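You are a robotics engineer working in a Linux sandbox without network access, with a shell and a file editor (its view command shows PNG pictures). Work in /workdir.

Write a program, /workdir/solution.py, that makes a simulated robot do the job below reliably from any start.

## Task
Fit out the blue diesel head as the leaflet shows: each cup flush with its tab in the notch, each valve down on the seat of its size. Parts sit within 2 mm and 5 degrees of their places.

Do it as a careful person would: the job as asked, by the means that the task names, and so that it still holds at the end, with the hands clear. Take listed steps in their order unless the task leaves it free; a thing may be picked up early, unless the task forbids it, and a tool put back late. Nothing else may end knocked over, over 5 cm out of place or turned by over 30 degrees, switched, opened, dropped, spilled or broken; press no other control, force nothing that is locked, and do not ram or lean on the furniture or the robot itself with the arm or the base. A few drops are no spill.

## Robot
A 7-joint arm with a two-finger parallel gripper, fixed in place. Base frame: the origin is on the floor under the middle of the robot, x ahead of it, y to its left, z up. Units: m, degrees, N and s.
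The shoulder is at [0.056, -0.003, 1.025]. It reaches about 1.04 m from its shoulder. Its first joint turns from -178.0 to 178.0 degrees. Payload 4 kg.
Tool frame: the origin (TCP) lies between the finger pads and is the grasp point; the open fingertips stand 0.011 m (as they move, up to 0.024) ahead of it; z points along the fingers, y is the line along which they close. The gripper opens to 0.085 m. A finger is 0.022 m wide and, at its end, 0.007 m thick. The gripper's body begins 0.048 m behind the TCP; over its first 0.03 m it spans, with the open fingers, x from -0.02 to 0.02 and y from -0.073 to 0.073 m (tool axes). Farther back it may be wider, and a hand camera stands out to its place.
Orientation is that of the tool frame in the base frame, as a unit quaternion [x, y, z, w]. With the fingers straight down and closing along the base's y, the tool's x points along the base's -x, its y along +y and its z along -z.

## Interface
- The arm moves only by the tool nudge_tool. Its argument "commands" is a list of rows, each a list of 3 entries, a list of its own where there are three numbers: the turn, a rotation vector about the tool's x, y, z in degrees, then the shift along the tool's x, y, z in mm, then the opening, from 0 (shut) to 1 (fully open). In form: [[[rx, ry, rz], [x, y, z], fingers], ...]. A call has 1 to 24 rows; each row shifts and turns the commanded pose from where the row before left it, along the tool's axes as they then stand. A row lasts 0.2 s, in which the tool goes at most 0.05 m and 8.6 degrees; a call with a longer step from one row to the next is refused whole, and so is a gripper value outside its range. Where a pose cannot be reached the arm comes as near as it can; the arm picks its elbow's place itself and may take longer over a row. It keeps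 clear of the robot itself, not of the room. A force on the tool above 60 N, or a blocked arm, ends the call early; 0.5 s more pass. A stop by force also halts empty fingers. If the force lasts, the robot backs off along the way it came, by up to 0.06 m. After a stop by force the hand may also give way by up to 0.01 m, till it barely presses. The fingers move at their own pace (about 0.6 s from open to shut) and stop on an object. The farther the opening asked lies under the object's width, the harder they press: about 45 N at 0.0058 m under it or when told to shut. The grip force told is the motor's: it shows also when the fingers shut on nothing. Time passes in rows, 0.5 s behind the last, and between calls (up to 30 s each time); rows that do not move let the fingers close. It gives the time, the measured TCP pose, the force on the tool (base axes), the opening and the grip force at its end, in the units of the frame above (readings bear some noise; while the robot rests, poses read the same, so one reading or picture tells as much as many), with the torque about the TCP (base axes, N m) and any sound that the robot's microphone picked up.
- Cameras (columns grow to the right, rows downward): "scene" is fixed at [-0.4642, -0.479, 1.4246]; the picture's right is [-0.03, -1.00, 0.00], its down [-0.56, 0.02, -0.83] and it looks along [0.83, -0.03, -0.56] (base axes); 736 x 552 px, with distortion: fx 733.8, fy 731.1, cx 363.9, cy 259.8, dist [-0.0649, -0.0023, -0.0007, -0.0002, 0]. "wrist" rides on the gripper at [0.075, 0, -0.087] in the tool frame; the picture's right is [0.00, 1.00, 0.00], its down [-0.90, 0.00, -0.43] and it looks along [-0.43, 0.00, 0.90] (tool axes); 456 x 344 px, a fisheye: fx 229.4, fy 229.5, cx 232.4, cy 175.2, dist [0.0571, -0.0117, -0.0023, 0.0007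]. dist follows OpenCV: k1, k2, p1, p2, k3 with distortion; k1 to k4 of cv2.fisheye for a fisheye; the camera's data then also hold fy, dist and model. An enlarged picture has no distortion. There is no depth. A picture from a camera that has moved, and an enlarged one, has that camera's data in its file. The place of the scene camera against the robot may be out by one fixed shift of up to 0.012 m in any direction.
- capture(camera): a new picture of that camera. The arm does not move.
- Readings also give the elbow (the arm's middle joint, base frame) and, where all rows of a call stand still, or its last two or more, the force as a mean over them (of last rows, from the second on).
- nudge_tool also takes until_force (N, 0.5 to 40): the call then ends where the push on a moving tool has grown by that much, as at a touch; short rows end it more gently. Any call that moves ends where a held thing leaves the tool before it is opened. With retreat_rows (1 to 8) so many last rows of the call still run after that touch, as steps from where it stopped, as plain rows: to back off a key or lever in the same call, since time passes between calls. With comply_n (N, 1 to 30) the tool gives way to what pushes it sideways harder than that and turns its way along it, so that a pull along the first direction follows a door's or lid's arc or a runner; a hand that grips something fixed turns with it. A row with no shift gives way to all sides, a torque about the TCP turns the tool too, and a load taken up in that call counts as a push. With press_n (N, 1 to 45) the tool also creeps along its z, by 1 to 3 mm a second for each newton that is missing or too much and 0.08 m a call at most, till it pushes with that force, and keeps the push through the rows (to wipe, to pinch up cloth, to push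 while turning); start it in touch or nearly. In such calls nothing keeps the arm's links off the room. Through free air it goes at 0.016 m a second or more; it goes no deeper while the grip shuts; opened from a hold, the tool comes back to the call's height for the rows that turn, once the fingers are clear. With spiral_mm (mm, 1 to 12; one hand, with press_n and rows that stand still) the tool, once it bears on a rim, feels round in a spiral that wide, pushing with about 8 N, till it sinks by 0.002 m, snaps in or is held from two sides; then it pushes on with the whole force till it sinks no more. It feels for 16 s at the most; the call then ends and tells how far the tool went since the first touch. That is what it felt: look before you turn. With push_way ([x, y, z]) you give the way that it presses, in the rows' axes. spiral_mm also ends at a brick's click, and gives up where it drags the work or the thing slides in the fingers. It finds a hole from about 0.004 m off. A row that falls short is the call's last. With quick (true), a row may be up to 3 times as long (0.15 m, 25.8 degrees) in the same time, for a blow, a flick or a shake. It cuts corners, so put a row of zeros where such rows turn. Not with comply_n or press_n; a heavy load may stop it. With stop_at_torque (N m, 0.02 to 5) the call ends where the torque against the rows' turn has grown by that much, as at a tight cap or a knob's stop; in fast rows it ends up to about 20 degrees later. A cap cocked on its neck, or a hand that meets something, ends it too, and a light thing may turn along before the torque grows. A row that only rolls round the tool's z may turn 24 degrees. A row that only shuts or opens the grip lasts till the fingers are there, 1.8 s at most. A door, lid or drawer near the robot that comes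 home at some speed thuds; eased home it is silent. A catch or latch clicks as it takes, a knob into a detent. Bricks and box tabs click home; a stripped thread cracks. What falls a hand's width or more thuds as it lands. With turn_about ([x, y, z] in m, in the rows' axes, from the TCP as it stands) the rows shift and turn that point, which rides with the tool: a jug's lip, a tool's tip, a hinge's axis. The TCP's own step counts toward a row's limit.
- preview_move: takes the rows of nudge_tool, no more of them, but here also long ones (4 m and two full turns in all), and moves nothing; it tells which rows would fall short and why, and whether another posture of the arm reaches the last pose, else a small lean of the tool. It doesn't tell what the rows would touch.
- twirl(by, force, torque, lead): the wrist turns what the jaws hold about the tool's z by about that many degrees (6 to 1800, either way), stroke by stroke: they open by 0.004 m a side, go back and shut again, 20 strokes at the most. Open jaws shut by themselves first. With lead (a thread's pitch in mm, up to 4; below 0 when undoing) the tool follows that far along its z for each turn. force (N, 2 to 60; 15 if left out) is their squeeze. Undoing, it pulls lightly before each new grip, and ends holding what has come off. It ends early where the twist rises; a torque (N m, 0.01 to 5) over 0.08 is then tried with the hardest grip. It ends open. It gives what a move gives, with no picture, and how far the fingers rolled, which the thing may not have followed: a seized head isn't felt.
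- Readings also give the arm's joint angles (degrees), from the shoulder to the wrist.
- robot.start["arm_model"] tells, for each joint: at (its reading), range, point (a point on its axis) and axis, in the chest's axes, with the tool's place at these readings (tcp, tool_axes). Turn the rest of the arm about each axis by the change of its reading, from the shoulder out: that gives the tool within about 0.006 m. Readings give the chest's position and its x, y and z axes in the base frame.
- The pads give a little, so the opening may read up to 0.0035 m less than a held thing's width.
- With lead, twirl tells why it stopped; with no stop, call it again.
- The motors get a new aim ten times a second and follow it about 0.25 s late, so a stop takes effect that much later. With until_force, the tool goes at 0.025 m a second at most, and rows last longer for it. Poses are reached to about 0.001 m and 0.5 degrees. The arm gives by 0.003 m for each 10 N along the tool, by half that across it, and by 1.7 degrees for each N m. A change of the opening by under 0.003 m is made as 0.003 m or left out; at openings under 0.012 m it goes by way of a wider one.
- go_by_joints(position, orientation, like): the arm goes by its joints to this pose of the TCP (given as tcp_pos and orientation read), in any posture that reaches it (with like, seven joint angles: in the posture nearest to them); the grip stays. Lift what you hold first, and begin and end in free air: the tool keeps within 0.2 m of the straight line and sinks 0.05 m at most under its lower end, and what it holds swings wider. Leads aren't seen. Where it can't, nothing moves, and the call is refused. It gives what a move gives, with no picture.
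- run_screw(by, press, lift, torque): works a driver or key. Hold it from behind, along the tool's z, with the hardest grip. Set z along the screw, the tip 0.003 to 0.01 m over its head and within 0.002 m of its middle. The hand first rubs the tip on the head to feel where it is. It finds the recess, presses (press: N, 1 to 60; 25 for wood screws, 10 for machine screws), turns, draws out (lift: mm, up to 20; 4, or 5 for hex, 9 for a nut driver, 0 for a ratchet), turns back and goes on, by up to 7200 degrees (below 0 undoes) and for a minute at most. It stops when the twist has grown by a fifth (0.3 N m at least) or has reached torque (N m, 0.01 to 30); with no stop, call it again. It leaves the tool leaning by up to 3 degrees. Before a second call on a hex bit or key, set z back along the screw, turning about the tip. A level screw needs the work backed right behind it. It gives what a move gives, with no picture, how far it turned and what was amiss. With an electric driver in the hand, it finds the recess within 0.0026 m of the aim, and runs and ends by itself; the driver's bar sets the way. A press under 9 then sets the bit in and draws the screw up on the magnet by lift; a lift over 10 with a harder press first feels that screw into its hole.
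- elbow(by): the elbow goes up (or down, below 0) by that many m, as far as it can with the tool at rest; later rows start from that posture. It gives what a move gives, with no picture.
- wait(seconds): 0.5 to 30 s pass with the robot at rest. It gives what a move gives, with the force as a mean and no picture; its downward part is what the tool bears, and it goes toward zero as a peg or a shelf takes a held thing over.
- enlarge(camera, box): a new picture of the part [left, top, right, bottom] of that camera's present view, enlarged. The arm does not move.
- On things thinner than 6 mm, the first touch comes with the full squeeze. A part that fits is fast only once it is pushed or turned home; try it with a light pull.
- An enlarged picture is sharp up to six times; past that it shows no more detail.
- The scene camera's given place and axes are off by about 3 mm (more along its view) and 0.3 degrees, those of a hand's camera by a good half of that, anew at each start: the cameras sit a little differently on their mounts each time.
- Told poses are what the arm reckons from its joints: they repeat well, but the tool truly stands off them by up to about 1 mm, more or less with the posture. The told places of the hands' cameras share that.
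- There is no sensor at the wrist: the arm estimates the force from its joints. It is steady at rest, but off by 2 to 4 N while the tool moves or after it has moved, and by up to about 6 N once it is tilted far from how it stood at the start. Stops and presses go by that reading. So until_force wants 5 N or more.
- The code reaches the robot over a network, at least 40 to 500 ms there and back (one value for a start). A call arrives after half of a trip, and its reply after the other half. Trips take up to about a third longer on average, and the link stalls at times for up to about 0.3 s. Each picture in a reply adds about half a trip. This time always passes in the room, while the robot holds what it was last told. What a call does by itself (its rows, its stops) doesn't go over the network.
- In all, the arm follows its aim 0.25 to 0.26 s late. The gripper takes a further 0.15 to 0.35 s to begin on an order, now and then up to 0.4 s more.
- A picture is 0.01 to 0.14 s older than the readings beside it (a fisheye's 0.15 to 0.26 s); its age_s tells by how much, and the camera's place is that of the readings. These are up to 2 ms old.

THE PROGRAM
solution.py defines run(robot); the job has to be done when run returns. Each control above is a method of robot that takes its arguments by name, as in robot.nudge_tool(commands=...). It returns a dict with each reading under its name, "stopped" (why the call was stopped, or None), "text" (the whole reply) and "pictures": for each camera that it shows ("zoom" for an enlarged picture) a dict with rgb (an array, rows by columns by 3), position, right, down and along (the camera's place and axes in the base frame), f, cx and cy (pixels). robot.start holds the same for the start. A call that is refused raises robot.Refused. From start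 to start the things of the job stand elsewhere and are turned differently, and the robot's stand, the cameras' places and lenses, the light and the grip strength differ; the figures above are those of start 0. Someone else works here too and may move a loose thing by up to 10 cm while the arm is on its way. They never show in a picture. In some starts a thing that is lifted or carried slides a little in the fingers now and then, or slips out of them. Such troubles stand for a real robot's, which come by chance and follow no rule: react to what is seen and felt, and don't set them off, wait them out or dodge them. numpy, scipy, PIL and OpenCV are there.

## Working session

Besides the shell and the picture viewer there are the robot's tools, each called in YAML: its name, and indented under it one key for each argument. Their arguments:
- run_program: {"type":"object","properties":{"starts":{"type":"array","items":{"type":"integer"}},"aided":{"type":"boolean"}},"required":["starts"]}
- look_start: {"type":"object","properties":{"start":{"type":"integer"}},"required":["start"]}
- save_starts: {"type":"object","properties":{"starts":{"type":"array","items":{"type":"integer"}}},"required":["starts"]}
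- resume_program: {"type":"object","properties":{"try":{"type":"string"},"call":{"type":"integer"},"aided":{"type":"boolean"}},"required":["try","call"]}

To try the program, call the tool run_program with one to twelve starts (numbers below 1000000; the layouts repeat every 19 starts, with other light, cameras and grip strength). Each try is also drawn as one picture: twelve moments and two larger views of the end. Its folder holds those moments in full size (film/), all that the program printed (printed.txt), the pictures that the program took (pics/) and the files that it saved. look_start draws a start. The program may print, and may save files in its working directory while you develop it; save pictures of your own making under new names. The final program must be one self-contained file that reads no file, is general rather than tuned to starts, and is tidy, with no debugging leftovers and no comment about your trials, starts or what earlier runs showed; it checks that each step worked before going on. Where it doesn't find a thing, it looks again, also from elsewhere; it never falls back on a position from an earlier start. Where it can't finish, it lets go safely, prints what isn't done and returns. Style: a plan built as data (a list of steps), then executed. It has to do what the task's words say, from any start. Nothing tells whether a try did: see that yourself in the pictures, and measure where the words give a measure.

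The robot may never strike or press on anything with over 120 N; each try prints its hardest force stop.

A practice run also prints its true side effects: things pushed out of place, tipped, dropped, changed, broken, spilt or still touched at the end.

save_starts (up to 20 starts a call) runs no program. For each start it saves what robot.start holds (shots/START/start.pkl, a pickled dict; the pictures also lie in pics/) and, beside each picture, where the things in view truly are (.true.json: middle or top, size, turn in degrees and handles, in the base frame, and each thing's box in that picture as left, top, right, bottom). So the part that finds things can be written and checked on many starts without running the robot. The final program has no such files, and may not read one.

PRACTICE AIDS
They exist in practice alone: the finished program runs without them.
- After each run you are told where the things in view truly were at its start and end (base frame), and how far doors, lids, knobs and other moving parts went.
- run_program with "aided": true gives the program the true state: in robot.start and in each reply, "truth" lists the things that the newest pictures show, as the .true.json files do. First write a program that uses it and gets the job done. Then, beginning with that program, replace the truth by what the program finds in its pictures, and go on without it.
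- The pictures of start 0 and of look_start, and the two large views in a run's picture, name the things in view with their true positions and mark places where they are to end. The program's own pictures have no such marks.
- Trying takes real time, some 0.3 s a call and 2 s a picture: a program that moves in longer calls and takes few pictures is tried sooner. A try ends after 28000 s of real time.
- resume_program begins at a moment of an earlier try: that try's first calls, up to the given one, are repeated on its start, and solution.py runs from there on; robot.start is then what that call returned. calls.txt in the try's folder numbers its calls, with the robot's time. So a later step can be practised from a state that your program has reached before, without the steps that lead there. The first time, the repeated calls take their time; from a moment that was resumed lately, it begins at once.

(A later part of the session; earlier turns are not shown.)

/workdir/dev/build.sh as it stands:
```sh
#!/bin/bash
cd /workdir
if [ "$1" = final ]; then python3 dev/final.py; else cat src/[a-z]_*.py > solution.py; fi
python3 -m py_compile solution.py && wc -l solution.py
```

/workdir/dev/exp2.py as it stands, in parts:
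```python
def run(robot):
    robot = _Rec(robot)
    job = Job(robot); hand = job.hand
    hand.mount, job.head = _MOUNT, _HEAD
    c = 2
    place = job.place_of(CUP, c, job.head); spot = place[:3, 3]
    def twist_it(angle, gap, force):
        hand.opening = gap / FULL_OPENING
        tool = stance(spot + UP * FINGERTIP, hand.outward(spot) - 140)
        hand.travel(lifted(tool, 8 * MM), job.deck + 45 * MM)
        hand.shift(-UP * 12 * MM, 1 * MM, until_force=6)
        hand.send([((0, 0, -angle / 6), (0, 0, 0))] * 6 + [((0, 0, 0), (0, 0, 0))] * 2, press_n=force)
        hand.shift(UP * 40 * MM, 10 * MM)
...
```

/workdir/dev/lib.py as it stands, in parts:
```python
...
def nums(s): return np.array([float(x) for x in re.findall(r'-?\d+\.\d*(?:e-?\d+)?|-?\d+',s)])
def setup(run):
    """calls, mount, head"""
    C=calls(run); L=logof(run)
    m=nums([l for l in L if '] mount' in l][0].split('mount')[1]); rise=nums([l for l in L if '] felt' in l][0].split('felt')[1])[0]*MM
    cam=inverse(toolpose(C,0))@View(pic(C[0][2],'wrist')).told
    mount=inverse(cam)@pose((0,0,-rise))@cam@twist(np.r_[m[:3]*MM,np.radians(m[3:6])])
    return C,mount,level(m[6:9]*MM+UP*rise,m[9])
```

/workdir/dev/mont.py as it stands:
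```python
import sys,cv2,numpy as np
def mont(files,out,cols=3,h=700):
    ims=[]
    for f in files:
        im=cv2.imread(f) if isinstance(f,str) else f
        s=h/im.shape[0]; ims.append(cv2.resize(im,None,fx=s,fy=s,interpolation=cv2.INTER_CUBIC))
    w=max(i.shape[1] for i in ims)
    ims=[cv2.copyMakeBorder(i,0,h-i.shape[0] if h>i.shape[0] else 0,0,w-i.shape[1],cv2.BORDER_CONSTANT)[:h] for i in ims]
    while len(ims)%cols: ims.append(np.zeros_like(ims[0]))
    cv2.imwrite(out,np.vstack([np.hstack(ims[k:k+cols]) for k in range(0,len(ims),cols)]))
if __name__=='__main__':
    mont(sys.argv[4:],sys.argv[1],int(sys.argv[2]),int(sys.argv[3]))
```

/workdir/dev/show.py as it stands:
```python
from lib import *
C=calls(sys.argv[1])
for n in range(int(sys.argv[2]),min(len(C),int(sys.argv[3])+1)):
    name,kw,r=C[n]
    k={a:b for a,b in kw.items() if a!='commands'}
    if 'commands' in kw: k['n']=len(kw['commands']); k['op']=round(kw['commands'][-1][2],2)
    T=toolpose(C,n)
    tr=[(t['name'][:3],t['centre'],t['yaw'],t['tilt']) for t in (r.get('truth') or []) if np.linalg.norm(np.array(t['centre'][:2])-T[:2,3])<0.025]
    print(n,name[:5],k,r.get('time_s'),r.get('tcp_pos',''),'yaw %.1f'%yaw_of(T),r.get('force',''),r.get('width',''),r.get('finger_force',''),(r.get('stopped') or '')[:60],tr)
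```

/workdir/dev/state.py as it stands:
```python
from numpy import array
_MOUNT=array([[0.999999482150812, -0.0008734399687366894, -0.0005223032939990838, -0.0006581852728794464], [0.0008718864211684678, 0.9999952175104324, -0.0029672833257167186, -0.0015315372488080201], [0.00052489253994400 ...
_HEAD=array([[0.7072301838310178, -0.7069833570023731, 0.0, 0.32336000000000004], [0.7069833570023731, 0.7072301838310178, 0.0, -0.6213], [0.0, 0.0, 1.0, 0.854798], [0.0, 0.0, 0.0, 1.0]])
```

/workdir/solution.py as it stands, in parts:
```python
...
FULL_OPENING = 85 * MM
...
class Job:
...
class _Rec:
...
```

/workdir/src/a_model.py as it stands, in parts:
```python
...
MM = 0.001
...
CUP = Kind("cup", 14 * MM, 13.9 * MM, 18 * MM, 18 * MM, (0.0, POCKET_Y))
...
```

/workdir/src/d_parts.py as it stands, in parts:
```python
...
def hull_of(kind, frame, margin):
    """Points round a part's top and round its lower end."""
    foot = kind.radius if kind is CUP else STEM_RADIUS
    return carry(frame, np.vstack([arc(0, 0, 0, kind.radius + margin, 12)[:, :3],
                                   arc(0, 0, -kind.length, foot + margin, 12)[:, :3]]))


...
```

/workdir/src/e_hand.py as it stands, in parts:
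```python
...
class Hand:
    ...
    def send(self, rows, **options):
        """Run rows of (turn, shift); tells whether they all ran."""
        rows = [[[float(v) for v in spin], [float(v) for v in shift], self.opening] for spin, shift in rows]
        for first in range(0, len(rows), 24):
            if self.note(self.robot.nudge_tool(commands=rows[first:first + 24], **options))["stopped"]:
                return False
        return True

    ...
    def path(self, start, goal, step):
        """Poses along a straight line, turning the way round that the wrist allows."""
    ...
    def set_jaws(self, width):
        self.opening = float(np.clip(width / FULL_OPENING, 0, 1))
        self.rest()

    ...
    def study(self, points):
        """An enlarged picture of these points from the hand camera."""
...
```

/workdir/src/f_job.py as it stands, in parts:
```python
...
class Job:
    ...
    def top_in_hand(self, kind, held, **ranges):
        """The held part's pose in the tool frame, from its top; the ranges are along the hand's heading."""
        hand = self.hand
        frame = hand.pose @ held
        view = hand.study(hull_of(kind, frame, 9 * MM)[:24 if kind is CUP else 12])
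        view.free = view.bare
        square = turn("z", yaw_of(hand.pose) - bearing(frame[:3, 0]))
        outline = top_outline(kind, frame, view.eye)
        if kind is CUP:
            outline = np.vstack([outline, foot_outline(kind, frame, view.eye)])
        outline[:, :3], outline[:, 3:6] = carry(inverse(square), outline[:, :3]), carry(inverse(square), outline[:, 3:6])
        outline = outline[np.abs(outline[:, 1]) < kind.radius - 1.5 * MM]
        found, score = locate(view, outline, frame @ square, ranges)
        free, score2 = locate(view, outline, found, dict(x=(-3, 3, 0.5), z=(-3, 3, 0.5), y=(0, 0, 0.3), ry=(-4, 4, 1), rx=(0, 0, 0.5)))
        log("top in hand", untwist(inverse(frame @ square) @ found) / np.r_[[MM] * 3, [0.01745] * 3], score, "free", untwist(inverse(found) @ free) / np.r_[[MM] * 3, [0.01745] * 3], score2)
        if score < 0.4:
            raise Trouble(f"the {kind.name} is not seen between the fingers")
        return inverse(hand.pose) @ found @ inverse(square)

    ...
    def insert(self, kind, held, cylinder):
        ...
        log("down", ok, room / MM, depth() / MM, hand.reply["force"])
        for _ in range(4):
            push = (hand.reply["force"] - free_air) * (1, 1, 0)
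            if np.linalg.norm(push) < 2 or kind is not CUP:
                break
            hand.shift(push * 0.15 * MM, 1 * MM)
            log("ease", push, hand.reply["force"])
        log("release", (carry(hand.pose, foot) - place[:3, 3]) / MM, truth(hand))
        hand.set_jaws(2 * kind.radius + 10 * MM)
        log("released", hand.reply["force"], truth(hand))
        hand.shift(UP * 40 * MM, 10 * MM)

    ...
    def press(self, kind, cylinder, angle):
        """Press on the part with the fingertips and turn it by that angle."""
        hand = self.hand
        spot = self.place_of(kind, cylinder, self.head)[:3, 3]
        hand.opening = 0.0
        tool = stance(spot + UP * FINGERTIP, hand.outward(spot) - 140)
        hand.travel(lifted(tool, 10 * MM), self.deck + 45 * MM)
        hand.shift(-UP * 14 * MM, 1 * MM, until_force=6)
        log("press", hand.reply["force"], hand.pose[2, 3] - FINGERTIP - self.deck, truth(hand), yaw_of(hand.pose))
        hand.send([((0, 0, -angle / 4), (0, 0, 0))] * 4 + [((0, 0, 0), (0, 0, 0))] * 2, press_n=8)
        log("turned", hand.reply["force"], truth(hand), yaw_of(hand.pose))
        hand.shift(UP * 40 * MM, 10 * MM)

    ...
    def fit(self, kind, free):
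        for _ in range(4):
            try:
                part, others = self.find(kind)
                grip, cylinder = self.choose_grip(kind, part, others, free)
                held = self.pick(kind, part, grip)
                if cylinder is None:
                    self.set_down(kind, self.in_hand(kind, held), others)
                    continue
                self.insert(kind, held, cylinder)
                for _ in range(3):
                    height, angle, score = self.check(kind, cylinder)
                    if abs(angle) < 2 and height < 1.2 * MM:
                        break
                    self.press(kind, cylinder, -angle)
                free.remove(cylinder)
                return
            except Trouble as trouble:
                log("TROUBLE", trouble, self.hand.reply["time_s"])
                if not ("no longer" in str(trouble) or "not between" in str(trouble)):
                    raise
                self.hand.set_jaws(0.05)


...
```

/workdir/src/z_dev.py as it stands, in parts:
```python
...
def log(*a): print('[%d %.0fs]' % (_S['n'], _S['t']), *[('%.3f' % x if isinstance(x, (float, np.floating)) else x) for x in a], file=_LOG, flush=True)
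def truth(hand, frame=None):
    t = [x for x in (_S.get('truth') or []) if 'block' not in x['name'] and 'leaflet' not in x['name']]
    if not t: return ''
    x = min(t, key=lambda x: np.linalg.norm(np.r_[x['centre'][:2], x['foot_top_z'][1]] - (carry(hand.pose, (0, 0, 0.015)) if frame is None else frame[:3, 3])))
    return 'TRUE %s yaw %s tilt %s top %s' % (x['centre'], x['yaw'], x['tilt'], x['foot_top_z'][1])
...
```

resume_program:
  try: "010_start3"
  call: 105
  aided: true

```text
start 3: the program crashed; ended at 183 s after 0 calls; force stops 0; side effects: none; picture: runs/011_start3/film.png
truly, at the start (base frame, m): large intake valve middle [0.325, -0.438, 0.795], turned -133.0 degrees; small exhaust valve middle [0.362, -0.397, 0.795], turned -133.0 degrees; precombustion cup middle [0.18, -0.526, 0.749], turned -81.0 degrees; large intake valve middle [0.323, -0.361, 0.795], turned -133.0 degrees; small exhaust valve middle [0.287, -0.478, 0.795], turned -133.0 degrees; precombustion cup middle [0.119, -0.568, 0.749], turned -144.0 degrees; large intake valve middle [0.248, -0.441, 0.795], turned -133.0 degrees; small exhaust valve middle [0.285, -0.401, 0.795], turned -133.0 degrees; precombustion cup middle [0.097, -0.677, 0.749], turned -42.0 degrees; valve block middle [0.305, -0.419, 0.76], turned -133.0 degrees
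truly, at the end (base frame, m): large intake valve middle [0.325, -0.438, 0.795], turned -133.0 degrees; small exhaust valve middle [0.362, -0.397, 0.795], turned -133.0 degrees; precombustion cup middle [0.305, -0.602, 0.846], turned -134.0 degrees; large intake valve middle [0.323, -0.361, 0.795], turned -133.0 degrees; small exhaust valve middle [0.287, -0.478, 0.795], turned -133.0 degrees; precombustion cup middle [0.361, -0.545, 0.846], turned -131.0 degrees; large intake valve middle [0.248, -0.441, 0.795], turned -133.0 degrees; small exhaust valve middle [0.285, -0.401, 0.795], turned -133.0 degrees; precombustion cup middle [0.249, -0.658, 0.846], turned -134.0 degrees; valve block middle [0.305, -0.419, 0.76], turned -133.0 degrees; leaflet middle [0.485, -0.724, 0.873], turned -136.0 degrees
Traceback (most recent call last):
  File "solution.py", line 1058, in run
    job = Job(robot); hand = job.hand
  File "solution.py", line 644, in __init__
    self.hand = Hand(robot)
                ~~~~^^^^^^^
  File "solution.py", line 512, in __init__
    self.lens = robot.start["pictures"]["wrist"]
                ~~~~~~~~~~~~~~~~~~~~~~~^^^^^^^^^
KeyError: 'wrist'
```

```bash
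cd /workdir/dev; cat > mkstate.py <<'E'
from lib import *
C,mount,head=setup(sys.argv[1])
open('/workdir/dev/state.py','w').write('''from numpy import array
_MOUNT=array(%r)
_HEAD=array(%r)
_ARM=%r
def resumed(robot):
    start = dict(robot.wait(seconds=1)); start['arm_model'] = _ARM
    start['pictures'] = {c: robot.capture(camera=c)['pictures'][c] for c in ('scene', 'wrist')}
    robot.start = start
    job = Job(_Rec(robot)); hand = job.hand
    hand.mount, job.head = _MOUNT, _HEAD
    hand.opening = min(hand.width / FULL_OPENING, 1)
    return job
'''%(mount.tolist(),head.tolist(),C[0][2]['arm_model']))
E
python3 mkstate.py 010_start3; python3 - <<'E'
s=open('/workdir/dev/exp2.py').read()
s=s.replace('''    robot = _Rec(robot)
    job = Job(robot); hand = job.hand
    hand.mount, job.head = _MOUNT, _HEAD
''','    job = resumed(robot); hand = job.hand\n')
open('/workdir/dev/exp2.py','w').write(s)
E
cd ..; cat src/[a-z]_*.py dev/state.py dev/exp2.py > solution.py
```

```text
(no output)
```

resume_program:
  try: "010_start3"
  call: 105
  aided: true

```text
start 3: the program ran to its end; ended at 307 s after 77 calls; force stops 0; side effects: none; picture: runs/012_start3/film.png
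truly, at the start (base frame, m): large intake valve middle [0.325, -0.438, 0.795], turned -133.0 degrees; small exhaust valve middle [0.362, -0.397, 0.795], turned -133.0 degrees; precombustion cup middle [0.18, -0.526, 0.749], turned -81.0 degrees; large intake valve middle [0.323, -0.361, 0.795], turned -133.0 degrees; small exhaust valve middle [0.287, -0.478, 0.795], turned -133.0 degrees; precombustion cup middle [0.119, -0.568, 0.749], turned -144.0 degrees; large intake valve middle [0.248, -0.441, 0.795], turned -133.0 degrees; small exhaust valve middle [0.285, -0.401, 0.795], turned -133.0 degrees; precombustion cup middle [0.097, -0.677, 0.749], turned -42.0 degrees; valve block middle [0.305, -0.419, 0.76], turned -133.0 degrees
truly, at the end (base frame, m): large intake valve middle [0.325, -0.438, 0.795], turned -133.0 degrees; small exhaust valve middle [0.362, -0.397, 0.795], turned -133.0 degrees; precombustion cup middle [0.305, -0.602, 0.846], turned -134.0 degrees; large intake valve middle [0.323, -0.361, 0.795], turned -133.0 degrees; small exhaust valve middle [0.287, -0.478, 0.795], turned -133.0 degrees; precombustion cup middle [0.361, -0.545, 0.846], turned -136.0 degrees; large intake valve middle [0.248, -0.441, 0.795], turned -133.0 degrees; small exhaust valve middle [0.285, -0.401, 0.795], turned -133.0 degrees; precombustion cup middle [0.249, -0.658, 0.846], turned -134.0 degrees; valve block middle [0.305, -0.419, 0.76], turned -133.0 degrees; leaflet middle [0.485, -0.724, 0.873], turned -136.0 degrees
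```

```bash
cd /workdir; grep -E "RESULT|touch|dragged" runs/012*/log.txt | cut -c1-150
```

```text
[8 196s] RESULT twist8 gap0 3.938 -1.488
[14 206s] RESULT twist8 gap0 -1.488 5.239
[20 216s] RESULT twist gap4 5.239 2.624
[26 226s] RESULT twist gap4 2.624 -2.258
[32 236s] RESULT twist gap10 -2.258 1.094
[38 246s] RESULT twist gap10 1.094 1.482
[44 256s] RESULT twist gap0 20N 1.482 0.673
[50 266s] RESULT twist gap0 20N 0.673 -1.949
[52 272s] touch [ 7.39 -0.7  -0.58]
[53 275s] dragged [ 7.07 -0.44 -0.57] [0.0, 2.3, 8.5]
[56 277s] RESULT drag2 -1.949 -1.660
[58 282s] touch [ 8.11 -0.49 -0.26]
[59 284s] dragged [ 8.01 -0.44 -0.25] [-0.8, 2.7, 7.1]
[62 286s] RESULT drag2 -1.660 -1.449
[64 292s] touch [ 8.54 -2.68 -0.36]
[65 294s] dragged [ 6.93  0.65 -0.69] [1.7, 1.9, 7.6]
[68 296s] RESULT drag4 -1.449 -0.607
[70 302s] touch [ 8.57 -2.13 -0.25]
[71 304s] dragged [ 6.67 -0.69 -0.37] [0.5, 2.2, 8.1]
[74 306s] RESULT drag4 -0.607 -0.640
```

```bash
cd /workdir; python3 - <<'E'
p='src/f_job.py'; s=open(p).read()
s=s.replace('''hand.send([((0, 0, -angle / 4), (0, 0, 0))] * 4 +''','''hand.send([((0, 0, -(angle + 3.5 * np.sign(angle)) / 6), (0, 0, 0))] * 6 +''')
s=s.replace('if abs(angle) < 2 and','if abs(angle) < 2.5 and')
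s=s.replace('''        hand.set_jaws(2 * kind.radius + 10 * MM)
        log("released"''','''        hand.set_jaws(2 * kind.radius + 1 * MM)
        log("loosened", hand.width, truth(hand))
        hand.set_jaws(2 * kind.radius + 10 * MM)
        log("released"''')
s=s.replace('''        frame = hand.pose @ held
        view = hand.study(hull_of(kind, frame, 9 * MM)[:24 if kind is CUP else 12])
''','''        view = hand.study(hull_of(kind, hand.pose @ held, 9 * MM)[:24 if kind is CUP else 12])
        frame = hand.pose @ held
''')
s=s.replace('''            frame = hand.pose @ held
            view = hand.study(hull_of(kind, frame, 14 * MM)[12:])
''','''            view = hand.study(hull_of(kind, hand.pose @ held, 14 * MM)[12:])
            frame = hand.pose @ held
''')
s=s.replace('''ry=(-4, 4, 1), rx=(0, 0, 0.5)))''','''ry=(-4, 4, 1), rx=(0, 0, 0.5), rz=(0, 0, 1)))''')
s=s.replace('''        if score < 0.4:''','''        if kind is CUP and "z" in ranges:
            found, score = free, score2
        if score < 0.4:''')
open(p,'w').write(s)
E
dev/build.sh
```

```text
1055 solution.py
```

run_program:
  starts: [0,2,4,5,6,7]
  aided: true

```text
start 0: the program ran to its end; ended at 418 s after 277 calls; force stops 0; side effects: none; picture: runs/013_start0/film.png
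truly, at the start (base frame, m): large intake valve middle [0.329, -0.446, 0.795], turned -139.0 degrees; small exhaust valve middle [0.371, -0.41, 0.795], turned -139.0 degrees; precombustion cup middle [0.206, -0.569, 0.749], turned -86.0 degrees; large intake valve middle [0.335, -0.369, 0.795], turned -139.0 degrees; small exhaust valve middle [0.287, -0.482, 0.795], turned -139.0 degrees; precombustion cup middle [0.156, -0.616, 0.749], turned -154.0 degrees; large intake valve middle [0.252, -0.441, 0.795], turned -139.0 degrees; small exhaust valve middle [0.294, -0.405, 0.795], turned -139.0 degrees; precombustion cup middle [0.136, -0.787, 0.749], turned -68.0 degrees; valve block middle [0.311, -0.426, 0.76], turned -139.0 degrees
truly, at the end (base frame, m): large intake valve middle [0.29, -0.674, 0.806], turned -179.0 degrees; small exhaust valve middle [0.376, -0.589, 0.806], turned -148.0 degrees; precombustion cup middle [0.362, -0.545, 0.846], turned -136.0 degrees; large intake valve middle [0.347, -0.618, 0.806], turned -157.0 degrees; small exhaust valve middle [0.263, -0.702, 0.806], turned -150.0 degrees; precombustion cup middle [0.305, -0.602, 0.846], turned -132.0 degrees; large intake valve middle [0.404, -0.561, 0.806], turned -160.0 degrees; small exhaust valve middle [0.319, -0.645, 0.806], turned -146.0 degrees; precombustion cup middle [0.249, -0.658, 0.846], turned -137.0 degrees; leaflet middle [0.46, -0.75, 0.873], turned -137.0 degrees; valve block middle [0.317, -0.421, 0.76], turned -141.0 degrees; new gear middle [0.066, -0.903, 0.778], turned -135.0 degrees

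start 2: the program ran to its end; ended at 460 s after 264 calls; force stops 0; side effects: none; picture: runs/013_start2/film.png
truly, at the start (base frame, m): large intake valve middle [0.36, -0.432, 0.795], turned -137.0 degrees; small exhaust valve middle [0.4, -0.395, 0.795], turned -137.0 degrees; precombustion cup middle [0.243, -0.532, 0.749], turned -79.0 degrees; large intake valve middle [0.363, -0.355, 0.795], turned -137.0 degrees; small exhaust valve middle [0.32, -0.47, 0.795], turned -137.0 degrees; precombustion cup middle [0.201, -0.573, 0.749], turned -130.0 degrees; large intake valve middle [0.283, -0.431, 0.795], turned -137.0 degrees; small exhaust valve middle [0.323, -0.393, 0.795], turned -137.0 degrees; precombustion cup middle [0.16, -0.739, 0.749], turned -80.0 degrees
truly, at the end (base frame, m): large intake valve middle [0.347, -0.617, 0.806], turned -179.0 degrees; small exhaust valve middle [0.263, -0.702, 0.806], turned -170.0 degrees; precombustion cup middle [0.361, -0.545, 0.846], turned -133.0 degrees; large intake valve middle [0.29, -0.674, 0.806], turned -170.0 degrees; small exhaust valve middle [0.319, -0.645, 0.806], turned -138.0 degrees; precombustion cup middle [0.249, -0.658, 0.846], turned -136.0 degrees; large intake valve middle [0.404, -0.561, 0.806], turned -141.0 degrees; small exhaust valve middle [0.376, -0.589, 0.806], turned -149.0 degrees; precombustion cup middle [0.305, -0.602, 0.846], turned -134.0 degrees; leaflet middle [0.472, -0.734, 0.873], turned -136.0 degrees; valve block middle [0.342, -0.413, 0.76], turned -137.0 degrees; new gear middle [0.066, -0.903, 0.778], turned -135.0 degrees

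start 4: the program ran to its end; ended at 372 s after 258 calls; force stops 0; side effects: none; picture: runs/013_start4/film.png
truly, at the start (base frame, m): large intake valve middle [0.312, -0.492, 0.795], turned -138.0 degrees; small exhaust valve middle [0.353, -0.455, 0.795], turned -138.0 degrees; precombustion cup middle [0.195, -0.575, 0.749], turned -79.0 degrees; large intake valve middle [0.317, -0.415, 0.795], turned -138.0 degrees; small exhaust valve middle [0.271, -0.529, 0.795], turned -138.0 degrees; precombustion cup middle [0.158, -0.634, 0.749], turned -149.0 degrees; large intake valve middle [0.235, -0.489, 0.795], turned -138.0 degrees; small exhaust valve middle [0.276, -0.452, 0.795], turned -138.0 degrees; precombustion cup middle [0.11, -0.603, 0.749], turned -74.0 degrees; valve block middle [0.294, -0.472, 0.76], turned -138.0 degrees
truly, at the end (base frame, m): large intake valve middle [0.347, -0.617, 0.806], turned -160.0 degrees; small exhaust valve middle [0.263, -0.702, 0.806], turned -154.0 degrees; precombustion cup middle [0.305, -0.602, 0.846], turned -136.0 degrees; large intake valve middle [0.29, -0.674, 0.806], turned -179.0 degrees; small exhaust valve middle [0.319, -0.645, 0.806], turned -145.0 degrees; precombustion cup middle [0.362, -0.545, 0.846], turned -134.0 degrees; large intake valve middle [0.404, -0.561, 0.806], turned -166.0 degrees; small exhaust valve middle [0.376, -0.589, 0.806], turned -121.0 degrees; precombustion cup middle [0.248, -0.658, 0.846], turned -137.0 degrees; leaflet middle [0.43, -0.772, 0.873], turned -137.0 degrees; valve block middle [0.294, -0.472, 0.76], turned -138.0 degrees; new gear middle [0.066, -0.903, 0.778], turned -135.0 degrees

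start 5: the program ran to its end; ended at 394 s after 277 calls; force stops 0; side effects: none; picture: runs/013_start5/film.png
truly, at the start (base frame, m): large intake valve middle [0.298, -0.504, 0.795], turned -135.0 degrees; small exhaust valve middle [0.337, -0.466, 0.795], turned -135.0 degrees; precombustion cup middle [0.181, -0.573, 0.749], turned -88.0 degrees; large intake valve middle [0.299, -0.427, 0.795], turned -135.0 degrees; small exhaust valve middle [0.259, -0.543, 0.795], turned -135.0 degrees; precombustion cup middle [0.15, -0.621, 0.749], turned -157.0 degrees; large intake valve middle [0.221, -0.504, 0.795], turned -135.0 degrees; small exhaust valve middle [0.26, -0.466, 0.795], turned -135.0 degrees; precombustion cup middle [0.091, -0.636, 0.749], turned -38.0 degrees; valve block middle [0.279, -0.485, 0.76], turned -135.0 degrees
truly, at the end (base frame, m): large intake valve middle [0.29, -0.674, 0.806], turned -149.0 degrees; small exhaust valve middle [0.376, -0.588, 0.806], turned -123.0 degrees; precombustion cup middle [0.362, -0.545, 0.846], turned -133.0 degrees; large intake valve middle [0.347, -0.618, 0.806], turned -155.0 degrees; small exhaust valve middle [0.32, -0.645, 0.806], turned -152.0 degrees; precombustion cup middle [0.305, -0.602, 0.846], turned -133.0 degrees; large intake valve middle [0.404, -0.561, 0.806], turned -163.0 degrees; small exhaust valve middle [0.263, -0.702, 0.806], turned -150.0 degrees; precombustion cup middle [0.249, -0.658, 0.846], turned -134.0 degrees; leaflet middle [0.455, -0.743, 0.873], turned -136.0 degrees; valve block middle [0.279, -0.485, 0.76], turned -135.0 degrees; new gear middle [0.066, -0.903, 0.778], turned -135.0 degrees

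start 6: the program ran to its end; ended at 400 s after 266 calls; force stops 0; side effects: none; picture: runs/013_start6/film.png
truly, at the start (base frame, m): large intake valve middle [0.335, -0.427, 0.795], turned -137.0 degrees; small exhaust valve middle [0.375, -0.389, 0.795], turned -137.0 degrees; precombustion cup middle [0.207, -0.533, 0.749], turned -117.0 degrees; large intake valve middle [0.339, -0.35, 0.795], turned -137.0 degrees; small exhaust valve middle [0.295, -0.464, 0.795], turned -137.0 degrees; precombustion cup middle [0.151, -0.605, 0.749], turned -139.0 degrees; large intake valve middle [0.258, -0.424, 0.795], turned -137.0 degrees; small exhaust valve middle [0.298, -0.387, 0.795], turned -137.0 degrees; precombustion cup middle [0.106, -0.675, 0.749], turned -70.0 degrees; valve block middle [0.317, -0.407, 0.76], turned -137.0 degrees
truly, at the end (base frame, m): large intake valve middle [0.29, -0.674, 0.806], turned 149.0 degrees; small exhaust valve middle [0.319, -0.645, 0.806], turned -154.0 degrees; precombustion cup middle [0.362, -0.545, 0.846], turned -133.0 degrees; large intake valve middle [0.347, -0.618, 0.806], turned -170.0 degrees; small exhaust valve middle [0.376, -0.589, 0.806], turned -120.0 degrees; precombustion cup middle [0.305, -0.602, 0.846], turned -136.0 degrees; large intake valve middle [0.404, -0.561, 0.806], turned -150.0 degrees; small exhaust valve middle [0.263, -0.702, 0.806], turned -150.0 degrees; precombustion cup middle [0.249, -0.658, 0.846], turned -134.0 degrees; leaflet middle [0.416, -0.781, 0.873], turned -137.0 degrees; valve block middle [0.317, -0.407, 0.76], turned -137.0 degrees; new gear middle [0.066, -0.903, 0.778], turned -135.0 degrees

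start 7: the program ran to its end; ended at 373 s after 245 calls; force stops 0; side effects: none; picture: runs/013_start7/film.png
truly, at the start (base frame, m): large intake valve middle [0.331, -0.45, 0.795], turned -130.0 degrees; small exhaust valve middle [0.367, -0.408, 0.795], turned -130.0 degrees; precombustion cup middle [0.175, -0.501, 0.749], turned -101.0 degrees; large intake valve middle [0.325, -0.373, 0.795], turned -130.0 degrees; small exhaust valve middle [0.296, -0.492, 0.795], turned -130.0 degrees; precombustion cup middle [0.13, -0.728, 0.749], turned -180.0 degrees; large intake valve middle [0.255, -0.457, 0.795], turned -130.0 degrees; small exhaust valve middle [0.29, -0.415, 0.795], turned -130.0 degrees; precombustion cup middle [0.151, -0.639, 0.749], turned -108.0 degrees; valve block middle [0.311, -0.433, 0.76], turned -130.0 degrees
truly, at the end (base frame, m): large intake valve middle [0.403, -0.561, 0.806], turned -155.0 degrees; small exhaust valve middle [0.319, -0.645, 0.806], turned -141.0 degrees; precombustion cup middle [0.248, -0.658, 0.846], turned -133.0 degrees; large intake valve middle [0.29, -0.674, 0.806], turned -172.0 degrees; small exhaust valve middle [0.296, -0.492, 0.795], turned -131.0 degrees; precombustion cup middle [0.304, -0.602, 0.846], turned -133.0 degrees; large intake valve middle [0.347, -0.618, 0.806], turned -169.0 degrees; small exhaust valve middle [0.263, -0.702, 0.806], turned -147.0 degrees; precombustion cup middle [0.361, -0.545, 0.846], turned -133.0 degrees; valve block middle [0.31, -0.432, 0.76], turned -130.0 degrees; leaflet middle [0.465, -0.744, 0.873], turned -133.0 degrees
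```

```bash
cd /workdir/dev; cat > rep.py <<'E'
from lib import *
import os
for d in sorted(sum([glob.glob(f'/workdir/runs/{a}*') for a in sys.argv[1:]],[])):
    L=open(d+'/log.txt').read().split('\n'); print('==',os.path.basename(d),open(d+'/printed.txt').read()[-400:].strip())
    yaws=[];mins={}
    for l in L:
        b=l.split('] ',1)[-1]; x=nums(b); show=False
        def low(k,v): mins[k]=min(mins.get(k,9),round(float(v),2))
        if b.startswith(('TROUBLE','NOTE','spiral','!')): show=True
        if b.startswith('top in hand'): low('top',x[6]); show=np.abs(x[:3]).max()>1.7 or x[13]-x[6]>0.12
        if b.startswith('tip'): low('tip',x[3]); show=np.abs(x[:2]).max()>1.3
        if b.startswith('first') and 'False' in b: show=True
        if b.startswith('check cup'): yaws.append('%d:%.1f'%(x[0],x[4])); low('ccup',x[5]); show=x[3]>1
        elif b.startswith('check'): low('cvalve',x[5]); show=abs(x[3])>1
        if b.startswith('measure'): low('m'+b.split()[1],x[6])
        if b.startswith('head here'): low('head',x[-1])
        if show: print('  ',l[:190])
    print('   yaws',' '.join(yaws),mins)
E
python3 rep.py 013
```

```text
== 013_start0 
   [75 120s] first False 2.311 [-0.7, -0.5, 0.0] [-0.69  0.06 -2.31] TRUE [0.305, -0.602, 0.862] yaw -135.0 tilt 1 top 0.871
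   [76 129s] spiral 7.777 [-1.4, -1.3, 0.0] [-0.77  0.21 -7.78] stopped in row 4: it sank and bears again, or is held from two sides; the commanded pose is now the measured one
   [106 175s] first False 1.360 [-2.4, -1.0, 0.2] [-0.93  0.1  -1.36] TRUE [0.362, -0.545, 0.862] yaw -135.0 tilt 0 top 0.871
   [107 178s] spiral 8.158 [-0.7, -0.8, 1.3] [-1.    0.38 -8.16] stopped in row 4: it sank and bears again, or is held from two sides; the commanded pose is now the measured one
   [175 276s] top in hand [ 0.33  0.08  0.    0.   -0.    0.  ] 0.716 free [-1.51  0.1  -1.52  0.43 -0.96  0.01] 0.953
   [178 281s] top in hand [-0.    0.32 -0.59 -0.   -0.    0.  ] 0.644 free [-0.05 -0.12  0.09  0.44 -1.55  0.01] 0.780
   [179 281s] tip [-0.35  2.03 -0.  ] 0.974
   yaws 0:-2.0 1:3.1 1:2.5 2:-1.5 {'mcup': 0.98, 'top': 0.64, 'head': 0.95, 'ccup': 0.98, 'mlarge': 0.78, 'tip': 0.93, 'cvalve': 0.69, 'msmall': 0.81}
== 013_start2 
   [36 69s] first False 2.899 [1.1, 0.9, -0.8] [ 0.4   0.71 -2.9 ] TRUE [0.248, -0.659, 0.862] yaw -135.0 tilt 0 top 0.871
   [37 86s] spiral 8.060 [0.4, 1.2, 7.5] [ 0.36  1.16 -8.06] None
   [47 99s] TROUBLE the cup is no longer where it was 99.200
   [58 124s] top in hand [ 2.21 -0.32  0.   -0.    0.    0.79] 0.671 free [-0.05  0.08  1.83 -0.21 -2.46 -1.2 ] 0.935
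   [61 130s] top in hand [ 0.    0.04  1.86  0.   -0.   -0.7 ] 0.709 free [-0.1   0.04 -0.12 -0.38 -2.4  -0.58] 0.906
   yaws 0:-1.8 1:5.6 1:2.2 2:2.3 {'mcup': 0.98, 'top': 0.67, 'head': 0.96, 'ccup': 0.94, 'mlarge': 0.9, 'tip': 0.94, 'cvalve': 0.72, 'msmall': 0.82}
== 013_start4 
   [50 82s] top in hand [-1.49 -0.59  0.   -0.    0.    0.8 ] 0.710 free [-0.03  0.01  0.49 -0.15 -2.68 -0.03] 0.944
   [53 88s] top in hand [-0.   -0.04  0.62  0.    0.   -0.18] 0.697 free [-0.11  0.02  0.19 -0.17 -2.66  0.07] 0.889
   [58 94s] first False 1.190 [0.5, 1.0, -1.9] [-0.97 -0.14 -1.19] TRUE [0.305, -0.601, 0.862] yaw -135.0 tilt 3 top 0.872
   [59 103s] spiral 7.080 [0.1, 2.0, -0.9] [-1.24 -0.78 -7.08] stopped in row 4: it sank and bears again, or is held from two sides; the commanded pose is now the measured one
   yaws 0:-0.5 1:3.2 1:-1.4 2:2.8 2:2.6 2:0.7 {'mcup': 0.99, 'top': 0.7, 'head': 0.83, 'ccup': 0.9, 'mlarge': 0.8, 'tip': 0.91, 'cvalve': 0.66, 'msmall': 0.82}
== 013_start5 
   yaws 0:3.2 0:0.7 1:4.3 1:0.9 2:-2.9 2:5.2 2:3.5 {'mcup': 0.98, 'top': 0.7, 'head': 0.91, 'ccup': 0.91, 'mlarge': 0.85, 'tip': 0.91, 'cvalve': 0.65, 'msmall': 0.88}
== 013_start6 
   yaws 0:3.7 0:0.5 1:0.3 2:4.0 2:3.5 2:3.1 {'mcup': 0.96, 'top': 0.79, 'head': 0.92, 'ccup': 0.98, 'mlarge': 0.88, 'tip': 0.93, 'cvalve': 0.66, 'msmall': 0.8}
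== 013_start7 
   [21 44s] TROUBLE the cup is no longer where it was 44.100
   [38 75s] top in hand [ 0.    0.02 -1.02  0.    0.   -3.19] 0.689 free [ 0.86 -0.    0.51  0.24  3.32 -0.4 ] 0.916
   [95 157s] first False -0.074 [1.7, 0.1, 1.6] [ 0.49 -0.64  0.07] TRUE [0.307, -0.602, 0.864] yaw -136.0 tilt 0 top 0.873
   [96 161s] spiral 7.015 [1.0, 0.1, 2.2] [-2.04  0.45 -7.01] stopped in row 4: it sank and bears again, or is held from two sides; the commanded pose is now the measured one
   [192 297s] top in hand [  0.    -1.21 -12.53   0.     0.     0.  ] 0.422 free [-1.3   0.56 -2.65  0.52  3.15 -0.02] 0.715
   [241 367s] NOTE nudge_tool ['stopped in row 6: the held thing left the tool; the commanded pose is now the measured one']
   [242 370s] TROUBLE the small valve has slipped out of the fingers 369.600
   yaws 2:1.3 0:1.9 1:2.3 {'mcup': 0.97, 'top': 0.42, 'head': 0.94, 'ccup': 0.99, 'mlarge': 0.88, 'tip': 0.92, 'cvalve': 0.7, 'msmall': 0.89}
```

```bash
cd /workdir/dev; grep -E "^\[(1[6-9]|2[0-9]) " ../runs/013_start7/log.txt | cut -c1-170; echo; grep -E "^\[(18[6-9]|19[0-9]|2[34][0-9]) " ../runs/013_start7/log.txt | grep -v spot | cut -c1-170; python3 show.py 013_start7 239 242 | cut -c1-250; echo; grep -E "^\[(4[3-9]|5[0-8]) " ../runs/013_start2/log.txt | cut -c1-170; echo;  grep -E "^\[(16[6-9]|17[0-9]) " ../runs/013_start0/log.txt | grep -v spot| cut -c1-170; python3 show.py 013_start0 169 177 | cut -c1-250
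```

```text
[18 39s] spot cup [([0.177, -0.502], 0.96), ([0.153, -0.639], 0.94)]
[18 39s] spot large valve [([0.327, -0.373], 0.92), ([0.332, -0.45], 0.9), ([0.256, -0.458], 0.85)]
[18 39s] spot small valve [([0.368, -0.408], 0.93), ([0.297, -0.492], 0.85), ([0.291, -0.415], 0.82)]
[19 39s] measure cup [ 178.1  -501.57  758.  ] yaw 167.52 tilt 0.00 0.967 0.997 TRUE [0.175, -0.501, 0.749] yaw -101.0 tilt 0 top 0.758
[19 39s] grip (np.float64(0.06), np.int64(12), 0, 0.0197651542749544) 0
[21 44s] TROUBLE the cup is no longer where it was 44.100
[24 49s] spot cup [([0.153, -0.588], 0.96), ([0.153, -0.64], 0.96), ([0.13, -0.731], 0.94)]
[24 49s] spot large valve []
[24 49s] spot small valve [([0.297, -0.493], 0.89)]
[25 49s] measure cup [ 153.41 -639.63  758.  ] yaw 162.96 tilt 0.00 0.968 0.997 TRUE [0.151, -0.639, 0.749] yaw -108.0 tilt 0 top 0.758
[25 49s] grip (np.float64(6.676965107853413), np.int64(-36), 16, 0.010077250638316732) 2
[27 53s] measure cup [ 153.55 -640.03  758.  ] yaw 161.45 tilt 0.00 0.882 0.991 TRUE [0.151, -0.639, 0.749] yaw -108.0 tilt 0 top 0.758

[189 290s] top in hand [ 0.43 -0.71 -0.    0.   -0.    0.  ] 0.862 free [ 0.32  0.11  0.26  0.64  0.06 -0.  ] 0.906
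[189 290s] gripped 0.027 [1.2, 0.3, 2.9] [ 0.79  0.57 11.32] [ 292.56 -414.04  843.75] TRUE [0.29, -0.414, 0.795] yaw -130.0 tilt 1 top 0.844
[192 297s] top in hand [  0.    -1.21 -12.53   0.     0.     0.  ] 0.422 free [-1.3   0.56 -2.65  0.52  3.15 -0.02] 0.715
[193 297s] tip [-0.65  1.09 -0.  ] 0.922
[193 297s] in hand [ 5.12  1.79 23.08] [ 222.1  -679.9   954.07] yaw -18.91 tilt 1.14 TRUE [0.218, -0.679, 0.906] yaw -149.0 tilt 1 top 0.955
[195 299s] head here [ 0.72 -0.32  0.56] [ 325.2  -620.79  855.56] yaw 44.84 tilt 0.05 0.955
[199 304s] settled [  0.22   0.12 -15.79]
[230 355s] head here [ 0.52 -0.39  0.19] [ 325.01 -620.86  855.19] yaw 44.86 tilt 0.05 0.955
[231 355s] check small valve 1 [ 0.02  0.1  -0.24] -0.000 0.785 TRUE [0.319, -0.645, 0.806] yaw -141.0 tilt 0 top 0.855
[234 357s] measure small valve [ 296.99 -491.8   844.  ] yaw 0.00 tilt 0.00 0.851 0.928 TRUE [0.296, -0.492, 0.795] yaw -130.0 tilt 0 top 0.844
[234 357s] grip (2.0, np.float64(-209.2715757639266), 20, 0.023173100038486886) 2
[236 360s] measure small valve [ 297.34 -491.94  844.  ] yaw 0.00 tilt 0.00 0.921 0.941 TRUE [0.296, -0.492, 0.795] yaw -130.0 tilt 0 top 0.844
[240 365s] top in hand [-0.34 -1.02 -0.    0.    0.   -0.  ] 0.856 free [-1.61  0.13 -0.97  0.53  1.3   0.01] 0.878
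[240 365s] gripped 0.027 [0.2, 0.1, 2.8] [ 0.21  0.62 11.55] [ 298.52 -490.87  843.5 ] TRUE [0.296, -0.491, 0.795] yaw -130.0 tilt 1 top 0.844
[241 367s] NOTE nudge_tool ['stopped in row 6: the held thing left the tool; the commanded pose is now the measured one']
[242 370s] TROUBLE the small valve has slipped out of the fingers 369.600
[245 372s] [{'name': 'large intake valve', 'centre': [0.403, -0.561, 0.806], 'size': [0.036, 0.036, 0.098], 'yaw': -155.0, 'tilt': 0, 'foot_top_z': [0.757, 0.855]}, {'nam
239 nudge {'n': 1, 'op': 0.0} 364.8 [0.2945, -0.4899, 0.8549] yaw 150.7 [0.2, 0.1, 2.8] 0.0272 39.5  [('sma', [0.296, -0.491, 0.795], -130.0, 1)]
240 enlar {'camera': 'wrist', 'box': [187, 188, 273, 248]} None  yaw 150.7     [('sma', [0.296, -0.491, 0.795], -130.0, 1)]
241 nudge {'n': 9, 'op': 0.0} 366.6 [0.2945, -0.4899, 0.8843] yaw 150.7 [0.7, 2.1, 0.2] 0.0 25.1 stopped in row 6: the held thing left the tool; the commande [('sma', [0.296, -0.491, 0.795], -131.0, 0)]
242 nudge {'n': 12, 'op': 0.0} 369.6 [0.332, -0.5681, 0.9781] yaw 148.0 [-1.7, -0.1, 2.5] 0.0 25.2  []

[44 94s] spot cup [([0.161, -0.738], 0.95), ([0.243, -0.532], 0.95)]
[44 94s] spot large valve [([0.283, -0.431], 0.85), ([0.363, -0.356], 0.84), ([0.36, -0.433], 0.79)]
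[44 94s] spot small valve [([0.4, -0.395], 0.95), ([0.319, -0.471], 0.88), ([0.322, -0.393], 0.68)]
[45 94s] measure cup [ 244.47 -532.09  758.1 ] yaw -169.52 tilt 0.00 0.968 0.999 TRUE [0.243, -0.532, 0.749] yaw -79.0 tilt 0 top 0.758
[45 94s] grip (np.float64(2.98), np.int64(-36), 16, 0.012475739434699408) 2
[47 99s] TROUBLE the cup is no longer where it was 99.200
[50 105s] spot cup [([0.161, -0.739], 0.97)]
[50 105s] spot large valve []
[50 105s] spot small valve []
[51 105s] measure cup [ 161.48 -738.79  758.1 ] yaw -170.98 tilt 0.00 0.971 0.999 TRUE [0.16, -0.739, 0.749] yaw -80.0 tilt 0 top 0.758
[51 105s] grip (np.float64(9.018754454761389), np.int64(162), -32, 0.010878057731092464) 1
[54 118s] measure cup [ 161.08 -738.68  758.1 ] yaw -170.27 tilt 0.00 0.922 0.992 TRUE [0.16, -0.739, 0.749] yaw -80.0 tilt 0 top 0.758
[58 124s] top in hand [ 2.21 -0.32  0.   -0.    0.    0.79] 0.671 free [-0.05  0.08  1.83 -0.21 -2.46 -1.2 ] 0.935
[58 124s] gripped 0.028 [1.2, 1.6, 0.4] [ 1.92  0.39 19.07] [ 161.14 -738.68  757.69] TRUE [0.16, -0.739, 0.749] yaw -80.0 tilt 0 top 0.758

[169 267s] measure large valve [ 260.32 -433.77  844.  ] yaw -0.00 tilt 0.00 0.943 0.912 TRUE [0.258, -0.434, 0.795] yaw -139.0 tilt 2 top 0.845
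[169 267s] grip (53.539909256005416, np.float64(-180.20632403075018), 20, 0.004820869881663558) 2
[171 271s] measure large valve [ 261.23 -433.71  844.  ] yaw -0.00 tilt 0.00 0.951 0.851 TRUE [0.258, -0.434, 0.795] yaw -139.0 tilt 2 top 0.845
[175 276s] top in hand [ 0.33  0.08  0.    0.   -0.    0.  ] 0.716 free [-1.51  0.1  -1.52  0.43 -0.96  0.01] 0.953
[175 276s] gripped 0.035 [-3.5, -1.8, 0.6] [ 0.75 -0.18 11.33] [ 262.04 -433.83  843.99] TRUE [0.258, -0.434, 0.795] yaw -139.0 tilt 2 top 0.845
[178 281s] top in hand [-0.    0.32 -0.59 -0.   -0.    0.  ] 0.644 free [-0.05 -0.12  0.09  0.44 -1.55  0.01] 0.780
[179 281s] tip [-0.35  2.03 -0.  ] 0.974
[179 281s] in hand [ 0.96 -0.5  11.89] [ 388.38 -519.1   966.86] yaw -25.15 tilt 2.20 TRUE [0.385, -0.518, 0.919] yaw -165.0 tilt 2 top 0.968
169 enlar {'camera': 'wrist', 'box': [191, 31, 278, 114]} None  yaw 154.8     []
170 nudge {'n': 7, 'op': 0.56} 270.8 [0.2563, -0.4337, 0.8895] yaw 179.8 [-1.3, -1.1, 1.1] 0.0465 0.0  [('lar', [0.258, -0.434, 0.795], -139.0, 2)]
171 enlar {'camera': 'wrist', 'box': [187, 133, 284, 200]} None  yaw 179.8     [('lar', [0.258, -0.434, 0.795], -139.0, 2)]
172 nudge {'n': 2, 'op': 0.56} 271.9 [0.2558, -0.4338, 0.8704] yaw 179.7 [-0.2, -0.9, 0.4] 0.0465 0.0  [('lar', [0.258, -0.434, 0.795], -139.0, 2)]
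173 nudge {'until_force': 7, 'n': 7, 'op': 0.56} 273.9 [0.2578, -0.4336, 0.8548] yaw 179.8 [-3.6, -1.9, 0.2] 0.0465 0.2  [('lar', [0.258, -0.434, 0.795], -139.0, 2)]
174 nudge {'n': 1, 'op': 0.0} 275.6 [0.2577, -0.4336, 0.8549] yaw 179.7 [-3.5, -1.8, 0.6] 0.0347 44.0  [('lar', [0.258, -0.434, 0.795], -139.0, 2)]
175 enlar {'camera': 'wrist', 'box': [186, 181, 286, 241]} None  yaw 179.7     [('lar', [0.258, -0.434, 0.795], -139.0, 2)]
176 nudge {'n': 9, 'op': 0.0} 278.2 [0.2573, -0.4335, 0.8993] yaw 179.7 [1.0, -0.4, -0.5] 0.0347 44.9  [('lar', [0.258, -0.434, 0.84], -139.0, 2)]
177 nudge {'n': 13, 'op': 0.0} 281.4 [0.3847, -0.5173, 0.9786] yaw 154.6 [-1.3, 0.9, 1.9] 0.0347 44.8  [('lar', [0.385, -0.518, 0.919], -165.0, 2)]
```

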